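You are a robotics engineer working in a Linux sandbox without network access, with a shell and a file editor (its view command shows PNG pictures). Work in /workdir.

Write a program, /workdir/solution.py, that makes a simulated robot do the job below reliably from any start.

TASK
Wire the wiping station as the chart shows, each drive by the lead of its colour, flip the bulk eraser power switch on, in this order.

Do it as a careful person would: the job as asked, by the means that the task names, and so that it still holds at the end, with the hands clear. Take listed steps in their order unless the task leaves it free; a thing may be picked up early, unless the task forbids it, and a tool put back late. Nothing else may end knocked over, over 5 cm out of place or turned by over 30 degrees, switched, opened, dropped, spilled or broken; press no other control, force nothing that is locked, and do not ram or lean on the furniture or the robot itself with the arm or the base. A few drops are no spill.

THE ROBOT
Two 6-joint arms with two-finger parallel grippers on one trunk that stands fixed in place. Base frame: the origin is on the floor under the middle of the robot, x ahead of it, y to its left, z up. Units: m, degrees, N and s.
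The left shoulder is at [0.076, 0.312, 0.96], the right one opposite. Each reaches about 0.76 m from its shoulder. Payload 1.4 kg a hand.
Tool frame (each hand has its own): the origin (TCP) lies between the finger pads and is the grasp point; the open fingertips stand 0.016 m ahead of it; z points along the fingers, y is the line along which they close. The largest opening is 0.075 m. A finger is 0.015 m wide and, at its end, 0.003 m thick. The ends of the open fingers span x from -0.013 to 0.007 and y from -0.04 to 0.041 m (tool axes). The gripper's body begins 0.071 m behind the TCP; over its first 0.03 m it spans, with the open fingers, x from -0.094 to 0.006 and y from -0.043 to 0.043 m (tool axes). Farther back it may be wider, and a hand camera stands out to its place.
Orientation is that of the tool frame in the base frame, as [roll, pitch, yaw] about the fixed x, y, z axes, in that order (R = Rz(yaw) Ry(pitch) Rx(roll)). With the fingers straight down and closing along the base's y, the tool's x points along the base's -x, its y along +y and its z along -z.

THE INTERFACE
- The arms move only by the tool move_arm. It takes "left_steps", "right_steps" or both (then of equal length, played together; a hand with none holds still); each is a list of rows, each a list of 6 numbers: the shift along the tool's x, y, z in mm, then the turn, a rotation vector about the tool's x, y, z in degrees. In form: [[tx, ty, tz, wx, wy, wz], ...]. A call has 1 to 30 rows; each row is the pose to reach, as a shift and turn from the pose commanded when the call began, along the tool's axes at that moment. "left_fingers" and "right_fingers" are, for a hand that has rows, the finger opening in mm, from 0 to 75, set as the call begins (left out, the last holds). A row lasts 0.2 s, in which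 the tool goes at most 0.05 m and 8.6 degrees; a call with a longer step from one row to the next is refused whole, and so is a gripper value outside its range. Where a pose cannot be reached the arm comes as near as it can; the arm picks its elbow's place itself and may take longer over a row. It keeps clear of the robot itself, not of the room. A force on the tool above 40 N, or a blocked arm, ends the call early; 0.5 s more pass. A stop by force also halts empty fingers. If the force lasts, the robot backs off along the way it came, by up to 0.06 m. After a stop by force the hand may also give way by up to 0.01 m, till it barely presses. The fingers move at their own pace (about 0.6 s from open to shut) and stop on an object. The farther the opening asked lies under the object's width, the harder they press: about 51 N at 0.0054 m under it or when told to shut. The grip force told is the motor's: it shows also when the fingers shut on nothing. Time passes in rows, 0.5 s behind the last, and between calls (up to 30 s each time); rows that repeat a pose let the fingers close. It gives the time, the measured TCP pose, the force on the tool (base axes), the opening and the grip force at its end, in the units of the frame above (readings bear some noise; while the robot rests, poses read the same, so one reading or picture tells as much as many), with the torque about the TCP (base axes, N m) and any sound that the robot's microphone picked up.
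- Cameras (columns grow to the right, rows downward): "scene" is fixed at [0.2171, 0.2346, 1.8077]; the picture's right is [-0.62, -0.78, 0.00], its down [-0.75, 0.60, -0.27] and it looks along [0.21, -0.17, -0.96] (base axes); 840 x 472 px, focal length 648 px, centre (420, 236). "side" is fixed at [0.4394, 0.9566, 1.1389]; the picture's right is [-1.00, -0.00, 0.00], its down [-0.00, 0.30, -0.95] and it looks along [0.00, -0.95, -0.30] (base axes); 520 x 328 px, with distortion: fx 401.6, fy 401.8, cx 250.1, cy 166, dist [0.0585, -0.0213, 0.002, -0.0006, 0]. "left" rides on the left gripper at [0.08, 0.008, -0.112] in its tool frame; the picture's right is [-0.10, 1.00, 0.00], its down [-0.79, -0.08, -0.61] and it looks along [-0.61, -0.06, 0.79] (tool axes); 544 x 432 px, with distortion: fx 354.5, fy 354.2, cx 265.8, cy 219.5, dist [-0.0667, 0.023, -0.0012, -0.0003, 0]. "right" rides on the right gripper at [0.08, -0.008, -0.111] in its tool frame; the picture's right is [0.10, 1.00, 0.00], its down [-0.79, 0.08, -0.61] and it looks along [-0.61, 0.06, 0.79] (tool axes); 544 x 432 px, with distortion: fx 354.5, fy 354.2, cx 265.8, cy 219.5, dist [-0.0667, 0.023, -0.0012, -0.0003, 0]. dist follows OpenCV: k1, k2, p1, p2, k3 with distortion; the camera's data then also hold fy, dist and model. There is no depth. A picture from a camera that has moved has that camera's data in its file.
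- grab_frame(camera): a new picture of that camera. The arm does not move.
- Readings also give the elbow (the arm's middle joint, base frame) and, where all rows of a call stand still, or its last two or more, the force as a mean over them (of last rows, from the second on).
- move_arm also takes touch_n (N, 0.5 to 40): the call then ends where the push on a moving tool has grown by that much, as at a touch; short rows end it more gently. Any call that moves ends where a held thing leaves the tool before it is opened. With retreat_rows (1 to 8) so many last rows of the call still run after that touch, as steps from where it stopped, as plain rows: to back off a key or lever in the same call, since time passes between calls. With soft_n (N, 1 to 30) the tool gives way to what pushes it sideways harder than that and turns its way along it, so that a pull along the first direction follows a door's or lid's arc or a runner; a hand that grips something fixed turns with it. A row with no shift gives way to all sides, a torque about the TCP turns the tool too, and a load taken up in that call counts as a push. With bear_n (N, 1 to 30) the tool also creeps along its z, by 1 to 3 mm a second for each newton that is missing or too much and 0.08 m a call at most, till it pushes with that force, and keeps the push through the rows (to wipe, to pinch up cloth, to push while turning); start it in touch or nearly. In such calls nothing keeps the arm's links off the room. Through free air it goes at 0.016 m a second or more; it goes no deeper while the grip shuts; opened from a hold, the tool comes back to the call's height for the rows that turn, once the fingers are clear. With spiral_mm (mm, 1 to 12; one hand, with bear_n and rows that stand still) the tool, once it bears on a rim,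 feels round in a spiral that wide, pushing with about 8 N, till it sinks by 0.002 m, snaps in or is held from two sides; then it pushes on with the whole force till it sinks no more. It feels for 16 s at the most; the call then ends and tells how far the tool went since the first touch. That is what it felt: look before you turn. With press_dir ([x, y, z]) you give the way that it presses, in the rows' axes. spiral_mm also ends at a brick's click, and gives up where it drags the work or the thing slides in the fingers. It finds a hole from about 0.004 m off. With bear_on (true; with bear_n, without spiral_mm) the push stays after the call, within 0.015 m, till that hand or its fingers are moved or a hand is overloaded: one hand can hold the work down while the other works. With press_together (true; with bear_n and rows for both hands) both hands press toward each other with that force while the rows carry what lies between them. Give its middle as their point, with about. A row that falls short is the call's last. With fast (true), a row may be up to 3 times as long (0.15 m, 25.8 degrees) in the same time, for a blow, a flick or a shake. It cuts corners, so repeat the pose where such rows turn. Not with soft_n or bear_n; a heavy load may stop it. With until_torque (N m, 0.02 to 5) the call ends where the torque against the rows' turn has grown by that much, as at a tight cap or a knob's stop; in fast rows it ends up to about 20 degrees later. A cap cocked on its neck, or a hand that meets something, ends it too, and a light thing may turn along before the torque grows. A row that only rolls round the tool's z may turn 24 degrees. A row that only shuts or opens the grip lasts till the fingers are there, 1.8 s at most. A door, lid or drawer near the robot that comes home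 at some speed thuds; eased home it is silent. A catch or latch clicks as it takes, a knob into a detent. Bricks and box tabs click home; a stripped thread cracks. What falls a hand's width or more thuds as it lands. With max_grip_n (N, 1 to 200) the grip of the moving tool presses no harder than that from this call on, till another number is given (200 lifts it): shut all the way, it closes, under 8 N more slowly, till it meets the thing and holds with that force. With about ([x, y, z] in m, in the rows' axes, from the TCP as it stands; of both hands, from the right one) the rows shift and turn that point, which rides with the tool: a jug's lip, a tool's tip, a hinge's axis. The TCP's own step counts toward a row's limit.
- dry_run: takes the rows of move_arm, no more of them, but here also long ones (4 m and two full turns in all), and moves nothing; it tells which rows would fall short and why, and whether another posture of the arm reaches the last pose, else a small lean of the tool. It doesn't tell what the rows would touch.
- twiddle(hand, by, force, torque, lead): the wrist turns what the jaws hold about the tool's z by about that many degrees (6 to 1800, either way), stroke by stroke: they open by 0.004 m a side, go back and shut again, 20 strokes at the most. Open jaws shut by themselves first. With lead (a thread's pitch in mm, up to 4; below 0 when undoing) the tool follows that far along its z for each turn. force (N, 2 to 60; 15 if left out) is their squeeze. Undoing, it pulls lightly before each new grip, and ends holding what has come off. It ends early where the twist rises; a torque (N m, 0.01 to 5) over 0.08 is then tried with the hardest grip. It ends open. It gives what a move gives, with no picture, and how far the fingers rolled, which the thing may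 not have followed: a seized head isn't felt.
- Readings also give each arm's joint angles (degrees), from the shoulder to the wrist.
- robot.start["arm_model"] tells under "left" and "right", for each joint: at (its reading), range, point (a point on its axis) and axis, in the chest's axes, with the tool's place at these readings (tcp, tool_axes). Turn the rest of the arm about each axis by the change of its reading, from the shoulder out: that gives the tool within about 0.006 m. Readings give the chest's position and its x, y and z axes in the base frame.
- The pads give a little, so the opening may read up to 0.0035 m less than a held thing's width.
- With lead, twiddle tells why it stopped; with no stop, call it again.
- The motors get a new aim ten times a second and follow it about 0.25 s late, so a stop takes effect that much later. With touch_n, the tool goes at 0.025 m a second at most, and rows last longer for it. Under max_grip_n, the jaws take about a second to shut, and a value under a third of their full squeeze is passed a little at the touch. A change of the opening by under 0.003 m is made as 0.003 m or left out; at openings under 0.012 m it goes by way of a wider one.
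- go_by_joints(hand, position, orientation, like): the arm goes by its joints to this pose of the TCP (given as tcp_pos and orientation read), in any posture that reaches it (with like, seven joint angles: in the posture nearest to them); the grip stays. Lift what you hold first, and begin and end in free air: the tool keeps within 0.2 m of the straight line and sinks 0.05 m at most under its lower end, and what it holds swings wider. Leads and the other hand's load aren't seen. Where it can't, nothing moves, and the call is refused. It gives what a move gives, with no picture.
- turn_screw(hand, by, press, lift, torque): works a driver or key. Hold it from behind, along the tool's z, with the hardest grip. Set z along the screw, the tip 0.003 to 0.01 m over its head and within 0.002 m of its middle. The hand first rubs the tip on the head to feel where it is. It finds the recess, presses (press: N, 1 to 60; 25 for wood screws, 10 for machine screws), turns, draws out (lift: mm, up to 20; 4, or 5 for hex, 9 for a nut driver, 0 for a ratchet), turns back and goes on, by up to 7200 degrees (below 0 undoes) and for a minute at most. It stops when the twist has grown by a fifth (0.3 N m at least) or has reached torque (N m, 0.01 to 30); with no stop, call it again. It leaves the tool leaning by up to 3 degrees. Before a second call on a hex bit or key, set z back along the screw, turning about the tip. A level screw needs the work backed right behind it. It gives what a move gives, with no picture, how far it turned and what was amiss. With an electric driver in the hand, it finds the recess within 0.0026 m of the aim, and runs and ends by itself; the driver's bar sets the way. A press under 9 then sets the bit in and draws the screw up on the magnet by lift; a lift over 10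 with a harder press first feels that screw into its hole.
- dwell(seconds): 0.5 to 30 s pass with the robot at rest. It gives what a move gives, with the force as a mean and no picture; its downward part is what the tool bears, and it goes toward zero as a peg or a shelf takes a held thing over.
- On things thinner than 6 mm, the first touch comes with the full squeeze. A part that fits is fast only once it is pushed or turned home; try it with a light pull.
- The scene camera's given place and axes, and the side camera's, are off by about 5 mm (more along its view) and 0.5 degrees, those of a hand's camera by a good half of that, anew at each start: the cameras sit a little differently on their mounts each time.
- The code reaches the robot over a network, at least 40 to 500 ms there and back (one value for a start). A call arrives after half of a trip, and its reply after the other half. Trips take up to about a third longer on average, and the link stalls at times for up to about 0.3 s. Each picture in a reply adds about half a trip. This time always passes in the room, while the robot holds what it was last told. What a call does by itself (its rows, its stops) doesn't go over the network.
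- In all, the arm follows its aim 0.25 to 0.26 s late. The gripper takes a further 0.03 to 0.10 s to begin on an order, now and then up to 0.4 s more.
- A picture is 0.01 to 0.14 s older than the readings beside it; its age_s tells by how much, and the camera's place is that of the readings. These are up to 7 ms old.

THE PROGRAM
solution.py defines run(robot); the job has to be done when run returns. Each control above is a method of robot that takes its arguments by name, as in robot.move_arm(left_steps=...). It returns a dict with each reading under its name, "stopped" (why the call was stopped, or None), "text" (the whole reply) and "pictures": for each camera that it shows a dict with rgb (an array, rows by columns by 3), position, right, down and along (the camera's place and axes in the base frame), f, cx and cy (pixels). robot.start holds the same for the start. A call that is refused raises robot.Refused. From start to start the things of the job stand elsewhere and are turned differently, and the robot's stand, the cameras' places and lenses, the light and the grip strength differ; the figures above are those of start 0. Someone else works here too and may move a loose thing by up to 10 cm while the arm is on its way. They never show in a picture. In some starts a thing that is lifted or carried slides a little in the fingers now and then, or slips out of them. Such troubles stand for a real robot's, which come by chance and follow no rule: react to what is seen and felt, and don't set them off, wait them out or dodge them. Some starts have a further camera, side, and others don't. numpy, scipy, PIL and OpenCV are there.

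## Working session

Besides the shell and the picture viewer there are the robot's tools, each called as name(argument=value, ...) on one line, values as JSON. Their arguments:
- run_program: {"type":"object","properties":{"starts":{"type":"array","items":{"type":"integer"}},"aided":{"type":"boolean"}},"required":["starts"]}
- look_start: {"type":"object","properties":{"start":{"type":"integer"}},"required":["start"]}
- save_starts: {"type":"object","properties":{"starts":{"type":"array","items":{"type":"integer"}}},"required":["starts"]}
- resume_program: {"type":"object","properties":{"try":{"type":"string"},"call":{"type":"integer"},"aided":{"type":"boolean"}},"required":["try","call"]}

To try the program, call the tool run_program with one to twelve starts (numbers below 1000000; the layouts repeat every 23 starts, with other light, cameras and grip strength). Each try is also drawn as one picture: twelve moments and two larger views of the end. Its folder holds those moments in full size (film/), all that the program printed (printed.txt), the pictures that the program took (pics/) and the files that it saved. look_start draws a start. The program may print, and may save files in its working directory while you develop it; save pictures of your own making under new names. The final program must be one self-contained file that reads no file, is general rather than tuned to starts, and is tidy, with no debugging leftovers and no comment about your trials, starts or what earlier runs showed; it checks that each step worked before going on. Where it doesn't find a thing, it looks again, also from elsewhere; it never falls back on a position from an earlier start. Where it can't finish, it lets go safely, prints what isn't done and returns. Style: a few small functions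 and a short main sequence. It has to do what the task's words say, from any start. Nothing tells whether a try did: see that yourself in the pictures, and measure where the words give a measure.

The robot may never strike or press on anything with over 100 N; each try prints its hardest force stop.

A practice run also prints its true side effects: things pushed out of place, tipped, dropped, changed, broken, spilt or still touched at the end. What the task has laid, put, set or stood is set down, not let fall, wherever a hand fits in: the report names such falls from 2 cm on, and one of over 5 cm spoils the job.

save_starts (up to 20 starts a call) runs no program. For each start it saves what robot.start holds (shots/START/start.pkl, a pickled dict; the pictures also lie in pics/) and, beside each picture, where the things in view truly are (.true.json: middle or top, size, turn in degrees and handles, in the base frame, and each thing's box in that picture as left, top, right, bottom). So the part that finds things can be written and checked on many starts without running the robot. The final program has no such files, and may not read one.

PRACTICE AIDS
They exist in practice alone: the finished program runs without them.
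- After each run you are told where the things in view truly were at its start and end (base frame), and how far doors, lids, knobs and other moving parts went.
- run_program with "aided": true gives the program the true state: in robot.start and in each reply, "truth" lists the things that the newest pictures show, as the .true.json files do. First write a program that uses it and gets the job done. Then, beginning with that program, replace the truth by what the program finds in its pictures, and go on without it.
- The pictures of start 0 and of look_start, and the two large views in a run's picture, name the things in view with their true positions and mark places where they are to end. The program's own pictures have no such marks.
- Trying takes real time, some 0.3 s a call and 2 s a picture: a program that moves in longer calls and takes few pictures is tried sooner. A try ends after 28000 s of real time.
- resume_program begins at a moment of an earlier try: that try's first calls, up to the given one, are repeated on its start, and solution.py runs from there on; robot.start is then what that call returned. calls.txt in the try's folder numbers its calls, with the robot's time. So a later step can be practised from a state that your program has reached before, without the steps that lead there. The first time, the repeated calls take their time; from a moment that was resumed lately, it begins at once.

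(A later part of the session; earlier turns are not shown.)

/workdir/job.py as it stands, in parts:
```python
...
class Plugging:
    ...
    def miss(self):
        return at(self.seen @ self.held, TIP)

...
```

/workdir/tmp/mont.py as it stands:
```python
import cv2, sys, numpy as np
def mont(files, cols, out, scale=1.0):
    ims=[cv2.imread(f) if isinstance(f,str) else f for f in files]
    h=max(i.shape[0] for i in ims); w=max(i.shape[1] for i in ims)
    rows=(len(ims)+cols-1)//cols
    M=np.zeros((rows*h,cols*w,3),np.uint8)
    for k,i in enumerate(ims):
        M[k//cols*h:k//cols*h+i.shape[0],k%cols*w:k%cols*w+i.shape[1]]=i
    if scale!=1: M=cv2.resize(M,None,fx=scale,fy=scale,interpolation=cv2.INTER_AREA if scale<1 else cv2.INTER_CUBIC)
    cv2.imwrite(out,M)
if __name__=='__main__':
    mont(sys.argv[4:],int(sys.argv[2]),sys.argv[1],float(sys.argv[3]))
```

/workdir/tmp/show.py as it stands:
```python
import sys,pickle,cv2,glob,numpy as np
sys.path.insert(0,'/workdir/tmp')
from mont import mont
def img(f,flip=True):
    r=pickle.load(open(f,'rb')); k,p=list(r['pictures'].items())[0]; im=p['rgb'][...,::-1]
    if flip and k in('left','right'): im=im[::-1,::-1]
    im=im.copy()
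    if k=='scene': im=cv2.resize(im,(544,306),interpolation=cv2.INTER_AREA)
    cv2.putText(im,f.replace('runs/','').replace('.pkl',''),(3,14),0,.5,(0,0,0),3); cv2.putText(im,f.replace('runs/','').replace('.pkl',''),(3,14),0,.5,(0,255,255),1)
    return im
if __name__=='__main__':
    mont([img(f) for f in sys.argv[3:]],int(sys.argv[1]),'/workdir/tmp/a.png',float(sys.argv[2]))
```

run_program(starts=[0,1,2,3,4,5,6,7], aided=true)

```text
start 0: the program ran to its end; ended at 310 s after 221 calls; force stops 0; side effects: wiping green lead b is still touched; picture: runs/021_start0/film.png
truly, at the start (base frame, m): red drive lead middle [0.563, 0.369, 0.743]; red drive plug middle [0.567, 0.264, 0.745], turned -164.0 degrees; red drive plug middle [0.615, 0.277, 0.745], turned -164.0 degrees; yellow drive lead middle [0.392, 0.395, 0.743]; yellow drive plug middle [0.383, 0.289, 0.745], turned -172.0 degrees; yellow drive plug middle [0.432, 0.297, 0.745], turned -172.0 degrees; green drive lead middle [0.453, 0.286, 0.743]; green drive plug middle [0.382, 0.205, 0.745], turned -178.0 degrees; green drive plug middle [0.432, 0.206, 0.745], turned -178.0 degrees; blue drive lead middle [0.476, -0.345, 0.743]; blue drive plug middle [0.451, -0.242, 0.745], turned 0.0 degrees; blue drive plug middle [0.501, -0.242, 0.745], turned 0.0 degrees; white drive lead middle [0.407, -0.271, 0.743]; white drive plug middle [0.374, -0.17, 0.745], turned 4.0 degrees; white drive plug middle [0.424, -0.167, 0.745], turned 4.0 degrees; orange drive lead middle [0.477, -0.259, 0.747]
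truly, at the end (base frame, m): red drive lead middle [0.563, 0.369, 0.743]; red drive plug middle [0.567, 0.264, 0.745], turned -164.0 degrees; red drive plug middle [0.615, 0.277, 0.745], turned -164.0 degrees; yellow drive lead middle [0.562, 0.086, 0.875]; yellow drive plug middle [0.588, 0.116, 0.857], turned 89.0 degrees; yellow drive plug middle [0.493, 0.142, 0.781], turned 84.0 degrees; green drive lead middle [0.38, 0.053, 1.058]; green drive plug middle [0.402, 0.07, 0.888], turned -112.0 degrees; green drive plug middle [0.35, 0.074, 1.155], turned 119.0 degrees; blue drive lead middle [0.476, -0.345, 0.743]; blue drive plug middle [0.451, -0.242, 0.745], turned 0.0 degrees; blue drive plug middle [0.501, -0.242, 0.745], turned 0.0 degrees; white drive lead middle [0.407, -0.271, 0.743]; white drive plug middle [0.374, -0.17, 0.745], turned 4.0 degrees; white drive plug middle [0.424, -0.167, 0.745], turned 4.0 degrees; orange drive lead middle [0.477, -0.259, 0.747]

start 1: the program ran to its end; ended at 104 s after 93 calls; force stops 0; side effects: wiping white lead b is still touched; picture: runs/021_start1/film.png
truly, at the start (base frame, m): red drive lead middle [0.468, 0.415, 0.744]; red drive plug middle [0.456, 0.31, 0.745], turned -172.0 degrees; red drive plug middle [0.506, 0.317, 0.745], turned -173.0 degrees; yellow drive lead middle [0.385, 0.336, 0.743]; yellow drive plug middle [0.36, 0.233, 0.745], turned 180.0 degrees; yellow drive plug middle [0.41, 0.233, 0.745], turned 180.0 degrees; green drive lead middle [0.501, 0.346, 0.743]; green drive plug middle [0.475, 0.244, 0.745], turned 179.0 degrees; green drive plug middle [0.525, 0.244, 0.745], turned 179.0 degrees; blue drive lead middle [0.606, -0.21, 0.744];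 blue drive plug middle [0.615, -0.104, 0.745], turned -17.0 degrees; blue drive plug middle [0.662, -0.122, 0.745], turned -19.0 degrees; white drive lead middle [0.415, -0.297, 0.743]; white drive plug middle [0.377, -0.199, 0.745], turned 7.0 degrees; white drive plug middle [0.427, -0.192, 0.745], turned 7.0 degrees; orange drive lead middle [0.551, -0.244, 0.743]
truly, at the end (base frame, m): red drive lead middle [0.468, 0.415, 0.744]; red drive plug middle [0.456, 0.31, 0.745], turned -172.0 degrees; red drive plug middle [0.506, 0.317, 0.745], turned -173.0 degrees; yellow drive lead middle [0.385, 0.336, 0.743]; yellow drive plug middle [0.36, 0.233, 0.745], turned 180.0 degrees; yellow drive plug middle [0.41, 0.233, 0.745], turned 180.0 degrees; green drive lead middle [0.501, 0.346, 0.743]; green drive plug middle [0.475, 0.244, 0.745], turned 179.0 degrees; green drive plug middle [0.525, 0.244, 0.745], turned 179.0 degrees; blue drive lead middle [0.606, -0.21, 0.744]; blue drive plug middle [0.615, -0.104, 0.745], turned -17.0 degrees; blue drive plug middle [0.662, -0.122, 0.745], turned -19.0 degrees; white drive lead middle [0.403, 0.025, 1.038]; white drive plug middle [0.382, 0.026, 0.858], turned 170.0 degrees; white drive plug middle [0.39, 0.06, 1.135], turned 2.0 degrees; orange drive lead middle [0.551, -0.244, 0.743]

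start 2: the program ran to its end; ended at 149 s after 107 calls; force stops 0; side effects: wiping green lead b is still touched; picture: runs/021_start2/film.png
truly, at the start (base frame, m): red drive lead middle [0.711, 0.342, 0.743]; red drive plug middle [0.643, 0.261, 0.745], turned 154.0 degrees; red drive plug middle [0.688, 0.239, 0.745], turned 154.0 degrees; yellow drive lead middle [0.331, 0.212, 0.742]; yellow drive plug middle [0.351, 0.109, 0.745], turned -155.0 degrees; yellow drive plug middle [0.396, 0.129, 0.745], turned -155.0 degrees; green drive lead middle [0.464, 0.334, 0.743]; green drive plug middle [0.488, 0.231, 0.745], turned -153.0 degrees; green drive plug middle [0.533, 0.254, 0.745], turned -153.0 degrees; blue drive lead middle [0.483, -0.321, 0.744]; blue drive plug middle [0.457, -0.218, 0.745], turned 1.0 degrees; blue drive plug middle [0.507, -0.218, 0.745], turned 0.0 degrees; white drive lead middle [0.367, -0.188, 0.743]; white drive plug middle [0.337, -0.087, 0.745], turned 2.0 degrees; white drive plug middle [0.387, -0.085, 0.745], turned 2.0 degrees; orange drive lead middle [0.462, -0.248, 0.743]
truly, at the end (base frame, m): red drive lead middle [0.711, 0.342, 0.743]; red drive plug middle [0.643, 0.261, 0.745], turned 154.0 degrees; red drive plug middle [0.688, 0.239, 0.745], turned 154.0 degrees; yellow drive lead middle [0.331, 0.212, 0.742]; yellow drive plug middle [0.351, 0.109, 0.745], turned -155.0 degrees; yellow drive plug middle [0.396, 0.129, 0.745], turned -155.0 degrees; green drive lead middle [0.392, 0.027, 1.038]; green drive plug middle [0.376, 0.024, 0.855], turned 15.0 degrees; green drive plug middle [0.38, -0.009, 1.141], turned 162.0 degrees; blue drive lead middle [0.483, -0.321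, 0.744]; blue drive plug middle [0.457, -0.218, 0.745], turned 1.0 degrees; blue drive plug middle [0.507, -0.218, 0.745], turned 0.0 degrees; white drive lead middle [0.367, -0.188, 0.743]; white drive plug middle [0.337, -0.087, 0.745], turned 2.0 degrees; white drive plug middle [0.387, -0.085, 0.745], turned 2.0 degrees; orange drive lead middle [0.462, -0.248, 0.743]

start 3: the program ran to its end; ended at 218 s after 143 calls; force stops 0; side effects: none; picture: runs/021_start3/film.png
truly, at the start (base frame, m): red drive lead middle [0.568, 0.417, 0.743]; red drive plug middle [0.542, 0.315, 0.745], turned 180.0 degrees; red drive plug middle [0.592, 0.314, 0.745], turned 180.0 degrees; yellow drive lead middle [0.393, 0.347, 0.744]; yellow drive plug middle [0.346, 0.25, 0.745], turned 165.0 degrees; yellow drive plug middle [0.397, 0.244, 0.745], turned 165.0 degrees; green drive lead middle [0.447, 0.4, 0.743]; green drive plug middle [0.451, 0.301, 0.746], turned -159.0 degrees; green drive plug middle [0.499, 0.303, 0.745], turned -163.0 degrees; blue drive lead middle [0.659, -0.221, 0.743]; blue drive plug middle [0.586, -0.144, 0.745], turned 30.0 degrees; blue drive plug middle [0.629, -0.119, 0.745], turned 30.0 degrees; white drive lead middle [0.385, -0.27, 0.743]; white drive plug middle [0.351, -0.17, 0.745], turned 5.0 degrees; white drive plug middle [0.401, -0.166, 0.745], turned 5.0 degrees; orange drive lead middle [0.492, -0.229, 0.743]
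truly, at the end (base frame, m): red drive lead middle [0.568, 0.417, 0.743]; red drive plug middle [0.542, 0.315, 0.745], turned 180.0 degrees; red drive plug middle [0.592, 0.314, 0.745], turned 180.0 degrees; yellow drive lead middle [0.393, 0.347, 0.744]; yellow drive plug middle [0.346, 0.25, 0.745], turned 165.0 degrees; yellow drive plug middle [0.397, 0.244, 0.745], turned 165.0 degrees; green drive lead middle [0.447, 0.4, 0.743]; green drive plug middle [0.451, 0.301, 0.746], turned -159.0 degrees; green drive plug middle [0.499, 0.303, 0.745], turned -163.0 degrees; blue drive lead middle [0.659, -0.221, 0.743]; blue drive plug middle [0.586, -0.144, 0.745], turned 30.0 degrees; blue drive plug middle [0.629, -0.119, 0.745], turned 30.0 degrees; white drive lead middle [0.564, -0.052, 0.845]; white drive plug middle [0.477, -0.029, 0.781], turned 92.0 degrees; white drive plug middle [0.559, -0.004, 0.857], turned 83.0 degrees; orange drive lead middle [0.492, -0.229, 0.743]

start 4: the program ran to its end; ended at 184 s after 125 calls; force stops 0; side effects: wiping yellow lead b is still touched; picture: runs/021_start4/film.png
truly, at the start (base frame, m): red drive lead middle [0.599, 0.374, 0.743]; red drive plug middle [0.564, 0.275, 0.745], turned 174.0 degrees; red drive plug middle [0.614, 0.27, 0.745], turned 174.0 degrees; yellow drive lead middle [0.393, 0.376, 0.743]; yellow drive plug middle [0.361, 0.275, 0.745], turned 176.0 degrees; yellow drive plug middle [0.411, 0.272, 0.745], turned 176.0 degrees; green drive lead middle [0.481, 0.391, 0.743]; green drive plug middle [0.458, 0.288, 0.745], turned -180.0 degrees; green drive plug middle [0.508, 0.289, 0.745], turned -180.0 degrees; blue drive lead middle [0.607, -0.291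, 0.743]; blue drive plug middle [0.578, -0.19, 0.745], turned 3.0 degrees; blue drive plug middle [0.628, -0.188, 0.745], turned 3.0 degrees; white drive lead middle [0.35, -0.23, 0.743]; white drive plug middle [0.343, -0.125, 0.745], turned -10.0 degrees; white drive plug middle [0.393, -0.134, 0.745], turned -10.0 degrees; orange drive lead middle [0.514, -0.268, 0.743]
truly, at the end (base frame, m): red drive lead middle [0.599, 0.374, 0.743]; red drive plug middle [0.564, 0.275, 0.745], turned 174.0 degrees; red drive plug middle [0.614, 0.27, 0.745], turned 174.0 degrees; yellow drive lead middle [0.558, 0.088, 0.878]; yellow drive plug middle [0.58, 0.113, 0.857], turned 95.0 degrees; yellow drive plug middle [0.489, 0.147, 0.79], turned 88.0 degrees; green drive lead middle [0.482, 0.391, 0.743]; green drive plug middle [0.458, 0.289, 0.745], turned 178.0 degrees; green drive plug middle [0.508, 0.289, 0.745], turned -180.0 degrees; blue drive lead middle [0.607, -0.291, 0.743]; blue drive plug middle [0.578, -0.19, 0.745], turned 3.0 degrees; blue drive plug middle [0.628, -0.188, 0.745], turned 3.0 degrees; white drive lead middle [0.35, -0.23, 0.743]; white drive plug middle [0.343, -0.125, 0.745], turned -10.0 degrees; white drive plug middle [0.393, -0.134, 0.745], turned -10.0 degrees; orange drive lead middle [0.514, -0.268, 0.743]

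start 5: the program ran to its end; ended at 226 s after 171 calls; force stops 1, the hardest at 40 N; side effects: none; picture: runs/021_start5/film.png
truly, at the start (base frame, m): red drive lead middle [0.634, 0.377, 0.743]; red drive plug middle [0.621, 0.272, 0.745], turned -173.0 degrees; red drive plug middle [0.671, 0.278, 0.745], turned -173.0 degrees; yellow drive lead middle [0.418, 0.391, 0.743]; yellow drive plug middle [0.368, 0.298, 0.745], turned 165.0 degrees; yellow drive plug middle [0.416, 0.286, 0.745], turned 165.0 degrees; green drive lead middle [0.501, 0.372, 0.743]; green drive plug middle [0.475, 0.269, 0.745], turned 179.0 degrees; green drive plug middle [0.525, 0.269, 0.745], turned 179.0 degrees; blue drive lead middle [0.6, -0.276, 0.743]; blue drive plug middle [0.572, -0.174, 0.745], turned 2.0 degrees; blue drive plug middle [0.622, -0.173, 0.745], turned 2.0 degrees; white drive lead middle [0.403, -0.28, 0.743]; white drive plug middle [0.392, -0.175, 0.745], turned -8.0 degrees; white drive plug middle [0.442, -0.181, 0.745], turned -8.0 degrees; orange drive lead middle [0.521, -0.275, 0.743]
truly, at the end (base frame, m): red drive lead middle [0.634, 0.377, 0.743]; red drive plug middle [0.621, 0.272, 0.745], turned -173.0 degrees; red drive plug middle [0.671, 0.278, 0.745], turned -173.0 degrees; yellow drive lead middle [0.418, 0.391, 0.743]; yellow drive plug middle [0.368, 0.298, 0.745], turned 165.0 degrees; yellow drive plug middle [0.416, 0.286, 0.745], turned 165.0 degrees; green drive lead middle [0.501, 0.372, 0.743]; green drive plug middle [0.475, 0.269, 0.745], turned 179.0 degrees; green drive plug middle [0.525, 0.269, 0.745], turned 179.0 degrees; blue drive lead middle [0.6, -0.276, 0.743]; blue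 drive plug middle [0.572, -0.174, 0.745], turned 2.0 degrees; blue drive plug middle [0.622, -0.173, 0.745], turned 2.0 degrees; white drive lead middle [0.575, -0.054, 0.845]; white drive plug middle [0.481, -0.028, 0.781], turned 94.0 degrees; white drive plug middle [0.583, -0.009, 0.857], turned 96.0 degrees; orange drive lead middle [0.562, 0.03, 0.882]

start 6: the program ran to its end; ended at 211 s after 147 calls; force stops 0; side effects: none; picture: runs/021_start6/film.png
truly, at the start (base frame, m): red drive lead middle [0.655, 0.339, 0.743]; red drive plug middle [0.641, 0.235, 0.745], turned -174.0 degrees; red drive plug middle [0.691, 0.24, 0.745], turned -174.0 degrees; yellow drive lead middle [0.398, 0.319, 0.743]; yellow drive plug middle [0.369, 0.217, 0.745], turned 178.0 degrees; yellow drive plug middle [0.419, 0.215, 0.745], turned 178.0 degrees; green drive lead middle [0.491, 0.382, 0.743]; green drive plug middle [0.501, 0.277, 0.745], turned -161.0 degrees; green drive plug middle [0.548, 0.294, 0.745], turned -161.0 degrees; blue drive lead middle [0.637, -0.227, 0.743]; blue drive plug middle [0.639, -0.122, 0.745], turned -15.0 degrees; blue drive plug middle [0.687, -0.134, 0.745], turned -15.0 degrees; white drive lead middle [0.398, -0.263, 0.743]; white drive plug middle [0.392, -0.158, 0.745], turned -11.0 degrees; white drive plug middle [0.441, -0.167, 0.745], turned -11.0 degrees; orange drive lead middle [0.486, -0.271, 0.743]
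truly, at the end (base frame, m): red drive lead middle [0.655, 0.339, 0.743]; red drive plug middle [0.641, 0.235, 0.745], turned -174.0 degrees; red drive plug middle [0.691, 0.24, 0.745], turned -174.0 degrees; yellow drive lead middle [0.54, 0.092, 0.866]; yellow drive plug middle [0.57, 0.119, 0.858], turned 97.0 degrees; yellow drive plug middle [0.461, 0.153, 0.781], turned 96.0 degrees; green drive lead middle [0.491, 0.382, 0.743]; green drive plug middle [0.501, 0.277, 0.745], turned -161.0 degrees; green drive plug middle [0.548, 0.294, 0.745], turned -161.0 degrees; blue drive lead middle [0.637, -0.227, 0.743]; blue drive plug middle [0.639, -0.122, 0.745], turned -15.0 degrees; blue drive plug middle [0.687, -0.134, 0.745], turned -15.0 degrees; white drive lead middle [0.398, -0.263, 0.743]; white drive plug middle [0.392, -0.158, 0.745], turned -11.0 degrees; white drive plug middle [0.441, -0.167, 0.745], turned -11.0 degrees; orange drive lead middle [0.486, -0.271, 0.743]

start 7: the program ran to its end; ended at 238 s after 144 calls; force stops 0; side effects: wiping white lead a is still touched; picture: runs/021_start7/film.png
truly, at the start (base frame, m): red drive lead middle [0.629, 0.344, 0.743]; red drive plug middle [0.574, 0.253, 0.745], turned 163.0 degrees; red drive plug middle [0.622, 0.238, 0.745], turned 163.0 degrees; yellow drive lead middle [0.354, 0.38, 0.743]; yellow drive plug middle [0.365, 0.275, 0.745], turned -160.0 degrees; yellow drive plug middle [0.412, 0.292, 0.745], turned -160.0 degrees; green drive lead middle [0.473, 0.394, 0.743]; green drive plug middle [0.453, 0.29, 0.745], turned -177.0 degrees; green drive plug middle [0.503, 0.292, 0.745], turned -177.0 degrees; blue drive lead middle [0.56, -0.248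, 0.743]; blue drive plug middle [0.579, -0.144, 0.745], turned -24.0 degrees; blue drive plug middle [0.624, -0.165, 0.745], turned -25.0 degrees; white drive lead middle [0.386, -0.269, 0.743]; white drive plug middle [0.358, -0.168, 0.745], turned 1.0 degrees; white drive plug middle [0.408, -0.166, 0.745], turned 1.0 degrees; orange drive lead middle [0.517, -0.284, 0.744]
truly, at the end (base frame, m): red drive lead middle [0.629, 0.344, 0.743]; red drive plug middle [0.574, 0.253, 0.745], turned 163.0 degrees; red drive plug middle [0.622, 0.238, 0.745], turned 163.0 degrees; yellow drive lead middle [0.354, 0.38, 0.743]; yellow drive plug middle [0.365, 0.275, 0.745], turned -160.0 degrees; yellow drive plug middle [0.412, 0.292, 0.745], turned -160.0 degrees; green drive lead middle [0.473, 0.394, 0.743]; green drive plug middle [0.453, 0.29, 0.745], turned -177.0 degrees; green drive plug middle [0.503, 0.292, 0.745], turned -177.0 degrees; blue drive lead middle [0.56, -0.248, 0.743]; blue drive plug middle [0.579, -0.144, 0.745], turned -24.0 degrees; blue drive plug middle [0.624, -0.165, 0.745], turned -25.0 degrees; white drive lead middle [0.55, -0.068, 0.84]; white drive plug middle [0.46, -0.048, 0.789], turned 96.0 degrees; white drive plug middle [0.554, -0.024, 0.857], turned 90.0 degrees; orange drive lead middle [0.517, -0.284, 0.744]
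```

```bash
cd /workdir && cat > tmp/ins.sh <<'E'
#!/bin/bash
# compact insertion log
for d in "$@"; do echo "== $d"; grep -v '^  #' $d/log.txt | awk '/refit/{r=$3" "$4; gsub(/np.int64|[(),]/,"",r); split(r,a," "); q=sprintf("q%.2f %s",a[1],a[2])} /(drive|hub) (land|drag|seat) miss/{l=$0; sub(/.*TRUE/,"T",l); if($2=="land"){L=$1" land "q; T=l; t=$0; sub(/.*trim/,"trim",t); sub(/TRUE.*/,"",t)} else {m=$0; sub(/trim.*/,"",m); print m, q, l}} /depths/{m=$0; sub(/.*miss/,"miss",m); d=$0; sub(/miss.*/,"",d); n=split(d,a,/[][ ]+/); print "  ",L,m,"d",a[n-1],t,T} /SEAT|  held|switch/{print}' | tr -s ' ' | sed 's/\[ /[/g; s/ \]/]/g' | cut -c1-150; done
E
chmod +x tmp/ins.sh; tmp/ins.sh runs/021_start{0,3,5,6}
```

```text
== runs/021_start0
 held [-0. 0. -3.1]
 drive land q0.91 miss [6. 2.5 -0.] d 2.55 trim [0. 0. 0.] T [0.592, 0.119, 0.866] y-1 t2
 drive land q0.92 miss [4.9 1. -0.] d 2.4 trim [1.4 -2.3 0.] T [0.591, 0.117, 0.866] y-1 t1
 drive drag miss [1.2 0.1 -3.5] [-0.6 -1. 1.] q0.94 T [0.587, 0.116, 0.862] y0 t2
 drive seat miss [1.4 0.1 -8.6] [-0.4 -0.7 0.4] q0.93 T [0.588, 0.116, 0.857] y0 t2
SEAT 18 snap
 held [-0. 0. 0.1]
 hub land q1.00 0 miss [-5.5 -2.2 -0.4] d -9. trim [0. 0. 0.] T [0.501, 0.14, 0.79] y-5 t3
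 hub land q0.94 2 miss [10.6 3.1 -0.] d -2.1 trim [1.4 2. 0.] T [0.509, 0.145, 0.79] y-5 t3
 hub land q1.00 0 miss [6.8 -1.1 -0.2] d -4.65 trim [2.1 0.1 0.] T [0.505, 0.141, 0.79] y-5 t4
 hub drag miss [-2.1 -1.1 -0.2] [0. -0.2 -0.2] q0.97 0 T [0.497, 0.141, 0.789] y-5 t4
 hub land q1.00 0 miss [4.1 1. 0.] d -4.35 trim [0.3 0.8 0.] T [0.504, 0.143, 0.79] y-5 t4
 hub drag miss [-1.6 1.2 -0.2] [-0.2 -0.5 -0.4] q1.00 0 T [0.498, 0.143, 0.79] y-5 t4
 hub land q1.00 0 miss [2.9 0.2 0.] d -4.2 trim [0.2 0.2 0.] T [0.504, 0.141, 0.79] y-5 t3
 hub drag miss [1.2 -0.4 0.1] [-0.4 -0.8 -0.6] q0.95 3 T [0.501, 0.142, 0.79] y-6 t4
 held [-0. 0. 0.3]
 hub land q0.95 2 miss [6.1 -0.9 -0.] d -2.25 trim [1.6 0.1 0.] T [0.504, 0.141, 0.79] y-6 t3
 hub land q1.00 0 miss [5.5 -0.6 -0.] d 0.6 trim [-1.4 1.5 0.] T [0.501, 0.141, 0.79] y-5 t3
 hub land q1.00 0 miss [5.6 1.1 -0.1] d -0.9 trim [-0.1 2.3 0.] T [0.501, 0.144, 0.79] y-5 t3
 hub drag miss [-1. 1.9 -0.1] [0.5 -1.2 -0.7] q1.00 0 T [0.494, 0.144, 0.789] y-6 t4
 hub land q1.00 0 miss [1.9 0.2 -0.1] d -1.35 trim [-0.9 2. 0.] T [0.498, 0.143, 0.789] y-5 t3
 hub drag miss [-2.5 0.2 -3.3] [-1.2 -0.1 -0.2] q1.00 0 T [0.493, 0.143, 0.786] y-5 t3
 hub seat miss [-3.1 -0.4 -5.1] [-0.1 -0.8 -0.4] q0.86 3 T [0.493, 0.142, 0.784] y-5 t3
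SEAT 18 
 hub seat miss [-4.6 1.3 -8.1] [1.1 -1.2 -0.6] q0.91 0 T [0.493, 0.142, 0.781] y-6 t4
SEAT 23 snap
== runs/021_start3
 held [-0. 0. -3.1]
 drive land q1.01 miss [9. 2.4 0.] d 4.5 trim [0. 0. 0.] T [0.568, -0.003, 0.866] y-6 t1
 drive land q1.01 miss [6.9 0.1 -0.] d 4.35 trim [0.2 -2.2 0.] T [0.565, -0.005, 0.866] y-6 t1
 drive drag miss [0. 0.2 -3.5] [-0.8 -1.2 0.7] q1.01 T [0.558, -0.004, 0.862] y-5 t1
 drive seat miss [0.1 0.1 -8.7] [-0.5 -0.9 -0.3] q0.99 T [0.558, -0.004, 0.857] y-6 t1
SEAT 18 snap
 held [-0. 0. 1.9]
 hub land q1.00 0 miss [12.5 1.4 -0.] d 7.2 trim [0. 0. 0.] T [0.474, -0.022, 0.79] y1 t4
 hub land q1.00 0 miss [5.4 -1.4 -0.5] d 4.35 trim [-0.3 -1.2 0.] T [0.469, -0.027, 0.789] y1 t4
 hub land q1.00 0 miss [3.4 -0.8 -0.1] d 5.85 trim [-0.5 -0.4 0.] T [0.467, -0.027, 0.789] y1 t4
 hub drag miss [2.5 -0.4 -0.3] [0.9 -0.9 -0.8] q1.00 0 T [0.466, -0.027, 0.789] y0 t5
 hub land q1.00 0 miss [4.1 0.8 -0.2] d 4.5 trim [-0. 0.1 0.] T [0.468, -0.024, 0.789] y1 t4
 hub drag miss [2. 2. 0.1] [1.5 -1.2 -0.6] q1.00 0 T [0.466, -0.024, 0.789] y0 t6
 hub land q1.00 0 miss [3.6 1.2 -0.1] d 4.65 trim [0.1 -0.4 0.] T [0.468, -0.023, 0.789] y1 t4
 hub drag miss [2.4 1.5 0.2] [1.3 -1.2 -0.4] q1.00 0 T [0.466, -0.024, 0.789] y0 t5
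 held [-0. 0. 1.9]
 hub land q1.00 0 miss [11.7 0.7 -0.] d 6.6 trim [0.6 -1.1 0.] T [0.474, -0.024, 0.79] y1 t3
 hub land q1.00 0 miss [4.7 -1.9 -1.9] d -5.1 trim [0.6 -1.1 0.] T [0.469, -0.028, 0.788] y0 t3
 hub land q1.00 0 miss [2.8 -1.5 -0.4] d 2.1 trim [0.7 0.5 0.] T [0.469, -0.027, 0.789] y0 t3
 hub land q1.00 0 miss [5. 2. -0.] d 4.5 trim [0.7 1.8 0.] T [0.47, -0.023, 0.789] y0 t3
 hub land q1.00 0 miss [5. 1.7 0.] d 4.95 trim [0.7 1. 0.] T [0.47, -0.023, 0.789] y0 t3
 hub drag miss [1.6 2.1 -0.2] [0.7 -1. -0.7] q1.00 0 T [0.466, -0.023, 0.789] y-1 t4
 held [-0. 0. 1.9]
 hub land q1.00 0 miss [12.6 1.8 0.] d 5.85 trim [0.9 0.4 0.] T [0.477, -0.023, 0.79] y0 t3
 hub land q1.00 0 miss [4.5 -3.6 -2.] d -6.75 trim [-0.7 -1.7 0.] T [0.468, -0.028, 0.788] y0 t3
 hub seat miss [5.8 -4. -6.5] [0.1 -0.5 0.1] q1.00 0 T [0.469, -0.029, 0.781] y0 t3
SEAT 18 snap
switch (1.0, np.int64(0))
switch -0.01 [-0.017 -0.0017 0.0076] 
switch 0 [-0.0153 -0.0013 0.0047] 
switch 0.008 [-0.0117 -0.0012 0.0031] 
switch 0.016 [-0.0057 -0.0007 0.0027] 
switch 0.024 [0.0045 -0. 0.0002] click
== runs/021_start5
 held [-0. 0. -2.7]
 drive land q0.97 miss [5.2 1.2 0.] d 1.35 trim [0. 0. 0.] T [0.587, -0.007, 0.866] y7 t4
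 drive drag miss [-0.5 0.4 -3.4] [-0.2 -0.6 0.3] q0.98 T [0.581, -0.009, 0.862] y7 t4
 drive seat miss [-0.2 0.4 -9.] [0.2 2. 0.3] q0.98 T [0.582, -0.009, 0.857] y7 t1
SEAT 18 snap
 held [-0. 0. -0.3]
 hub land q0.87 3 miss [5.2 -3.3 -0.] d 2.55 trim [0. 0. 0.] T [0.478, -0.03, 0.79] y1 t1
 hub land q0.90 3 miss [4.9 -1.9 -0.] d 2.85 trim [2.1 2.9 0.] T [0.478, -0.028, 0.79] y1 t1
 hub land q0.89 3 miss [4.6 -1.4 0.] d 3.3 trim [2.3 4.1 0.] T [0.478, -0.027, 0.79] y1 t1
 hub land q0.89 3 miss [5.5 0. -0.] d 3.3 trim [2.7 4.9 0.] T [0.478, -0.026, 0.79] y1 t1
 hub drag miss [-0.9 -1.2 -3.2] [0.2 -0.4 -2.2] q1.00 0 T [0.471, -0.027, 0.787] y0 t2
 hub seat miss [0. -1.2 -7.8] [-0. -0.7 -1.5] q1.00 0 T [0.471, -0.028, 0.781] y1 t2
SEAT 18 snap
 held [-0. 0. -4.3]
 drive land q0.90 miss [4.7 -5.5 -0.] d 3. trim [0. 0. 0.] drive land miss [1.7 -5.5 0.6] [-0.4 0.1 -0.7] trim [0. 0. 0.] 
 drive land q0.95 miss [4.9 0.8 -0.1] d 2.7 trim [2.9 4.9 0.] drive land miss [4.9 0.8 -0.1] [-0.3 0.1 -0.5] trim [2.9 4.9 0.] 
 drive drag miss [1. 0.2 -2.9] [0.4 -0.7 -1.6] q0.97 drive drag miss [1. 0.2 -2.9] [0.4 -0.7 -1.6] trim [3. 4.4 0.] 
 drive seat miss [1.2 0.1 -8.7] [0.6 -1. -0.] q0.91 drive seat miss [1.2 0.1 -8.7] [0.6 -1. -0.] trim [3. 4.4 0.] 
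SEAT 18 snap
 held [0. 0. -0.5]
 hub land q0.94 4 miss [3.5 2.3 -0.] d -1.5 trim [0. 0. 0.] hub land miss [5. 2.3 -0.3] [0.3 0.4 0.2] trim [0. 0. 0.] 
 hub land q0.94 4 miss [5.4 -0.2 -0.] d -1.65 trim [0. -2.1 0.] hub land miss [5.4 -0.2 -0.] [0.3 0.3 0.3] trim [0. -2.1 0.] 
 hub drag miss [-1.8 0.3 -4.4] [-0. -0. 0.5] q0.92 5 hub drag miss [-1.8 0.3 -4.4] [-0. -0. 0.5] trim [-0.2 -2. 0.] 
 hub seat miss [-0.7 0.6 -7.2] [-0.1 -1. 0.7] q1.00 0 hub seat miss [-0.7 0.6 -7.2] [-0.1 -1. 0.7] trim [-0.2 -2. 0.] 
SEAT 18 snap
switch (0.8438121676445007, np.int64(3))
switch -0.01 [-0.0214 -0.0034 0.0028] 
switch 0 [-0.0195 -0.0031 0.0012] 
switch 0.008 [-0.0122 -0.0027 -0.0008] 
switch 0.016 [-0.0059 -0.0033 -0.0038] 
switch 0.024 [0.005 -0.0015 0.0019] click
== runs/021_start6
 held [-0. 0. -0.9]
 drive land q0.89 miss [3.5 1.9 -0.] d -0.6 trim [0. 0. 0.] T [0.572, 0.122, 0.866] y8 t3
 drive land q0.87 miss [2.6 1. -0.4] d -2.4 trim [0.8 -1.7 0.] T [0.571, 0.121, 0.865] y8 t3
 drive drag miss [0.6 0.2 -3.4] [-0.4 -0.5 0.6] q0.88 T [0.569, 0.12, 0.862] y8 t3
 drive seat miss [0.8 0.1 -7.9] [-0.4 -0.7 -0.] q0.82 T [0.569, 0.12, 0.858] y7 t4
SEAT 18 snap
 held [-0. 0. -0.1]
 hub land q0.96 3 miss [3.4 -3. -0.] d -3.15 trim [0. 0. 0.] T [0.468, 0.152, 0.79] y1 t1
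 hub land q1.00 0 miss [6.5 1. -0.] d -1.5 trim [-1.4 2.8 0.] T [0.469, 0.155, 0.79] y1 t1
 hub drag miss [2. 1.3 -0.5] [0.2 -1. -1.6] q1.00 0 T [0.463, 0.156, 0.79] y0 t2
 hub land q1.00 0 miss [2.8 0.8 -0.1] d -2.7 trim [-1.4 2.2 0.] T [0.466, 0.156, 0.79] y1 t1
 hub drag miss [1.3 1.2 -0.1] [0.4 -0.8 -1.6] q1.00 0 T [0.463, 0.156, 0.789] y0 t2
 hub land q1.00 0 miss [5.7 0. -0.1] d -3.3 trim [-0.4 1.7 0.] T [0.469, 0.155, 0.79] y1 t0
 hub drag miss [0.8 1. -0.4] [0.4 -0.8 -1.6] q0.95 2 T [0.463, 0.156, 0.789] y0 t2
 hub land q0.95 2 miss [3.8 0.2 -0.3] d -4.5 trim [-1.2 1.7 0.] T [0.467, 0.155, 0.79] y1 t0
 hub drag miss [2.5 0.5 -0.3] [0.6 -1.3 -1.9] q0.95 2 T [0.465, 0.155, 0.79] y0 t2
 held [-0. 0. 0.1]
 hub land q1.00 0 miss [-4.1 0.6 -0.] d -7.95 trim [-0.6 1.5 0.] T [0.464, 0.155, 0.79] y2 t0
 hub land q0.96 2 miss [8.6 2.1 0.] d -5.25 trim [0.5 1.6 0.] T [0.471, 0.158, 0.79] y2 t1
 hub land q0.95 2 miss [7.5 1. 0.] d -4.8 trim [-0. 0.8 0.] T [0.47, 0.157, 0.79] y2 t1
 hub drag miss [1. 2.1 -0.2] [0.9 -1.2 -1.5] q1.00 0 T [0.464, 0.157, 0.79] y1 t2
 hub land q0.96 0 miss [5.6 0. -0.1] d -5.7 trim [-1.4 0.6 0.] T [0.468, 0.156, 0.79] y2 t0
 hub drag miss [0.2 1.3 -0.2] [0.5 -1.3 -1.5] q1.00 0 T [0.463, 0.156, 0.79] y1 t2
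 hub land q0.96 2 miss [4.7 1.3 0.] d -4.8 trim [-1.8 1. 0.] T [0.467, 0.157, 0.79] y2 t0
 hub drag miss [1.8 1. -0.4] [0.5 -1. -1.5] q1.00 0 T [0.463, 0.157, 0.79] y1 t1
 held [-0. 0. 0.1]
 hub land q1.00 0 miss [-6.1 -0.5 -1.4] d -9. trim [-1.5 0.6 0.] T [0.461, 0.154, 0.788] y3 t0
 hub land q1.00 0 miss [-4.4 -2.6 -1.7] d -9. trim [0.4 0.4 0.] T [0.461, 0.155, 0.787] y4 t2
 hub land q0.97 2 miss [-2. -2.2 -2.5] d -9. trim [6. 1.6 0.] T [0.461, 0.155, 0.787] y4 t3
 hub seat miss [-2. -1.5 -6.4] [-0.1 0.3 -0.5] q0.83 1 T [0.461, 0.154, 0.781] y3 t0
SEAT 18 snap
switch (0.87955641746521, np.int64(3))
switch -0.01 [-0.0205 -0.0017 0.0024] 
switch 0 [-0.0181 -0.002 0.002] 
switch 0.008 [-0.0107 -0.0016 -0.0003] 
switch 0.016 [-0.0053 -0.0002 -0.0023] 
switch 0.024 [0.0056 0.0013 0.0043] 
```

```bash
cd /workdir; tmp/ins.sh runs/021_start{4,7} | grep -v 'hub land\|hub drag'; for s in 0 1 2 3 4 5 6 7; do echo "== $s"; grep -v '^  #' runs/021_start$s/log.txt | grep 'CAUGHT\|present\|give\|pinched\|plan' | cut -c1-130; grep 'force on\|blocked\|thud' runs/021_start$s/log.txt | cut -c1-150; done;  python3 tmp/show.py 4 0.8 $(for s in 0 3 4 5 6 7; do ls runs/021_start$s/p*hubnear.pkl | head -1;  ls runs/021_start$s/p*hubland.pkl | head -1; done)
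```

```text
== runs/021_start4
 held [-0. 0. -3.3]
 drive land q1.01 miss [5.2 1.7 -0.] d 1.2 trim [0. 0. 0.] T [0.584, 0.115, 0.866] y6 t2
 drive land q1.05 miss [3.8 0.8 -0.] d 1.05 trim [0.8 -1.6 0.] T [0.583, 0.114, 0.866] y6 t2
 drive drag miss [0.2 0.1 -4.] [-0.5 -1. 0.8] q0.98 T [0.579, 0.113, 0.862] y7 t3
 drive seat miss [0.4 -0. -8.5] [-0.8 -1.2 0.2] q0.94 T [0.579, 0.113, 0.857] y6 t3
SEAT 18 snap
 held [-0. 0. -1.3]
 hub seat miss [3.6 0.8 3.2] [1.3 -0.8 0.] q1.00 0 T [0.473, 0.152, 0.794] y-2 t4
SEAT 18 
 held [-0. 0. -1.3]
 held [-0. 0. -1.1]
== runs/021_start7
 held [-0. 0. -1.3]
 drive land q0.98 miss [8. 1.7 -0.] d 4.8 trim [0. 0. 0.] T [0.561, -0.023, 0.866] y2 t2
 drive land q1.01 miss [6.5 0.7 -0.] d 4.8 trim [1.5 -1.6 0.] T [0.559, -0.024, 0.866] y2 t2
 drive drag miss [0.2 0.2 -2.4] [-0.5 -0.8 0.8] q1.00 T [0.553, -0.025, 0.863] y3 t3
 drive seat miss [0.5 -0. -8.7] [-0.8 -0.5 -0.4] q0.95 T [0.553, -0.025, 0.857] y1 t3
SEAT 18 snap
 held [-0. 0. 1.9]
 held [0. 0. 2.9]
 held [0. 0. 3.5]
== 0
plan left yellow [0.365  0.379  0.7545] 0.07800000000000004 0.04 (np.float64(1.864999999999999), np.float64(100.57828434952556), 0
  give 0.012127619443771165 0.019200069019809418
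  pinched 0.0021
CAUGHT 0.0242 3.9 0.004 0.003 TRUE [0.389, 0.035, 0.885] y54 t1
CAUGHT 0.0172 -2.5 0.004 0.00534 TRUE [0.391, 0.042, 0.869] y51 t4
CAUGHT 0.0161 0.1 0.004 0.0038400000000000014 TRUE [0.394, 0.039, 0.869] y48 t3
CAUGHT 0.0161 -3.5 0.004 0.003 TRUE [0.372, 0.033, 0.869] y-58 t2
plan left green [0.402  0.266  0.7545] 0.06000000000000003 0.020438621499410697 (np.float64(2.4099999999999997), np.float64(24.991
  give 0.014421425919015296 0.022193875495053472
  pinched 0.0021
CAUGHT 0.0161 -9.5 0.004 0.0039000000000000037 TRUE [0.395, 0.044, 0.855] y53 t5
CAUGHT 0.0161 2.5 0.004 0.0003000000000000038 TRUE [0.392, 0.041, 0.858] y48 t5
CAUGHT 0.0161 4.5 0.004 0.0018000000000000056 TRUE [0.392, 0.04, 0.858] y43 t4
CAUGHT 0.0161 -2.9 0.004 0.004500000000000006 TRUE [0.392, 0.041, 0.854] y48 t4
  present [  0.   0. -40.] [-0.0501  0.0451  0.0135]
== 1
plan right white [ 0.392  -0.269   0.7603] 0.07800000000000004 0.04 (np.float64(1.9999999999999991), np.float64(-89.71774850845246
  give 0.01386047306225402 0.018396304117237694
  pinched 0.002
CAUGHT 0.016 -2.9 0.004 0.003 TRUE [0.395, 0.021, 0.84] y-37 t1
CAUGHT 0.0 2.7 0.004 0.003 TRUE [0.398, 0.034, 0.869] y-82 t12
CAUGHT 0.0 -4.5 0.007 0.003 TRUE [0.401, 0.02, 0.868] y-72 t12
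  present [  0.   0. -20.] [ 0.0004 -0.0081 -0.0057]
CAUGHT 0.0 5.7 0.01 0.003 TRUE [0.364, 0.05, 0.854] y-84 t12
== 2
plan left green [0.459  0.323  0.7643] 0.08200000000000005 0.04 (np.float64(2.335000000000001), np.float64(113.57179187054265), 0)
  give 0.018785441297582417 0.02101503348668199
  pinched 0.002
  present [ 0.  0. -5.] [-0.0304 -0.0446  0.0454]
CAUGHT 0.0162 4.7 0.004 0.003 TRUE [0.369, 0.005, 0.894] y35 t2
CAUGHT 0.0186 2.7 0.004 0.005820000000000002 TRUE [0.366, 0.005, 0.898] y52 t12
CAUGHT 0.0165 -4.5 0.004 0.007440000000000003 TRUE [0.367, 0.008, 0.892] y37 t2
CAUGHT 0.0246 13.5 0.004 0.003 TRUE [0.36, 0.036, 0.864] y10 t9
CAUGHT 0.0249 12.1 0.004 0.0066 TRUE [0.373, 0.028, 0.861] y9 t6
CAUGHT 0.0232 11.3 0.004 0.0102 TRUE [0.373, 0.032, 0.866] y-11 t7
CAUGHT 0.0249 4.9 0.004 0.0138 TRUE [0.375, 0.024, 0.865] y6 t3
== 3
plan right white [ 0.36   -0.256   0.7566] 0.08000000000000004 0.03091441492501571 (np.float64(1.8000000000000007), np.float64(-87
  give 0.01154340930909381 0.018092898709542005
  pinched 0.002
CAUGHT 0.0163 5.7 0.004 0.003 TRUE [0.391, 0.017, 0.864] y-46 t2
CAUGHT 0.0159 -3.1 0.004 0.006420000000000004 TRUE [0.391, 0.018, 0.862] y-46 t2
CAUGHT 0.0163 1.9 0.004 0.003 TRUE [0.377, 0.016, 0.871] y64 t2
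== 4
plan left yellow [0.359  0.363  0.7518] 0.08000000000000004 0.04 (np.float64(1.7950000000000008), np.float64(87.00069094129921), 0
  give 0.011644927339659383 0.02215385754182131
  pinched 0.0021
CAUGHT 0.0161 -1.5 0.004 0.003 TRUE [0.395, 0.04, 0.869] y52 t2
CAUGHT 0.0161 -3.5 0.004 0.003 TRUE [0.37, 0.036, 0.868] y-60 t2
== 5
plan right white [ 0.37   -0.259   0.7516] 0.08200000000000005 0.04 (np.float64(1.890000000000001), np.float64(-100.82484789190666
  give 0.012467236710165142 0.02215820092250198
  pinched 0.0017
CAUGHT 0.0161 -2.7 0.004 0.003 TRUE [0.391, 0.025, 0.877] y-44 t2
CAUGHT 0.0163 -0.3 0.004 0.003 TRUE [0.369, 0.028, 0.87] y52 t3
plan right orange [ 0.485  -0.258   0.7478] 0.08000000000000004 0.04 (np.float64(2.4250000000000007), np.float64(-82.5311243900637
  give 0.02185763216688741 0.03597276979055841
  pinched 0.002
CAUGHT 0.0161 -0.5 0.004 0.00138 
CAUGHT 0.0161 -4.5 0.004 0.0028200000000000013 
  #59 move t=79.9 (433s) l:[0.5686, -0.017, 0.8715] w=0.0161 F=[3.1, -4.5, 3.3] stopped in row 6 (left hand): the force on the tool passed its limit a
== 6
plan left yellow [0.378  0.318  0.7603] 0.08000000000000004 0.04 (np.float64(1.890000000000001), np.float64(92.30631437495495), 0)
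  give 0.012238564709347477 0.014117295660787454
  pinched 0.0019
CAUGHT 0.0163 -0.1 0.004 0.003 TRUE [0.4, 0.042, 0.874] y47 t2
CAUGHT 0.0163 -1.1 0.004 0.003 TRUE [0.365, 0.034, 0.861] y-61 t2
== 7
plan right white [ 0.378  -0.262   0.7692] 0.08200000000000005 0.02946551144372397 (np.float64(1.930000000000001), np.float64(-90.
  give 0.011948667325318962 0.009556934893609204
  give 0.011948667325318962 0.018056934893609156
  pinched 0.0021
CAUGHT 0.0164 -1.3 0.004 0.003 TRUE [0.398, 0.009, 0.857] y-51 t2
CAUGHT 0.0259 -3.9 0.004 0.003 TRUE [0.374, 0.022, 0.863] y76 t3
CAUGHT 0.0259 10.1 0.004 0.0006600000000000004 TRUE [0.376, 0.033, 0.864] y76 t5
CAUGHT 0.0154 1.9 0.004 0.00426 TRUE [0.379, 0.045, 0.855] y86 t7
```

View /workdir/tmp/a.png

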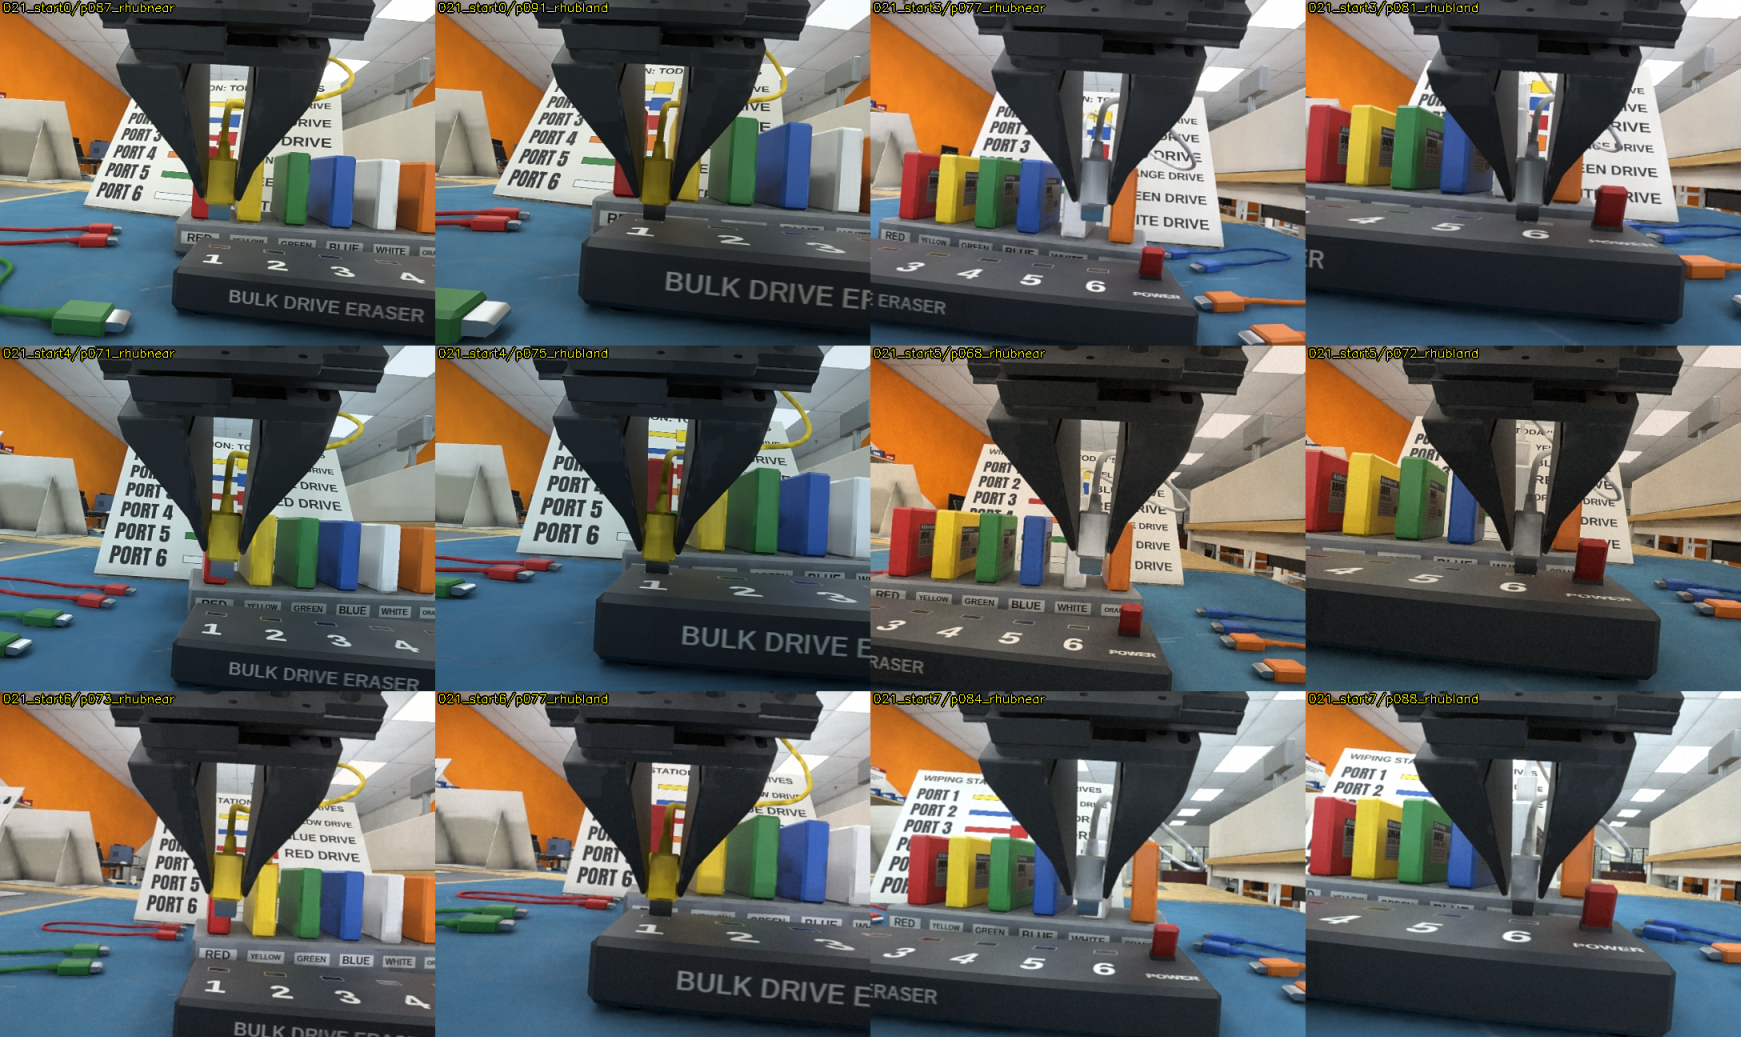

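```bash
cd /workdir && ls runs/021_start5/film | head -20 | tr '\n' ' '; ls runs/021_start5/p*done* runs/021_start5/p*switch* ; python3 tmp/show.py 4 0.8 runs/021_start5/p*sdone.pkl runs/021_start0/p*sdone.pkl runs/021_start3/p*sdone.pkl $(ls runs/021_start5/p*drivenear.pkl | tail -2) $(ls runs/021_start5/p*driveseat.pkl | tail -1)  $(ls runs/021_start5/p*left.pkl | tail -2) $(ls runs/021_start5/p*switch.pkl | sed -n '1p;2p;6p;8p')
```

```text
00_0s.png 01_18s.png 02_39s.png 03_55s.png 04_75s.png 05_94s.png 06_110s.png 07_126s.png 08_149s.png 09_178s.png 10_212s.png 11_226s.png runs/021_start5/p087_sdone.pkl
runs/021_start5/p154_sdone.pkl
runs/021_start5/p156_rswitch.pkl
runs/021_start5/p158_rswitch.pkl
runs/021_start5/p160_rswitch.pkl
runs/021_start5/p162_rswitch.pkl
runs/021_start5/p164_rswitch.pkl
runs/021_start5/p166_rswitch.pkl
runs/021_start5/p168_rswitch.pkl
runs/021_start5/p170_rswitch.pkl
```

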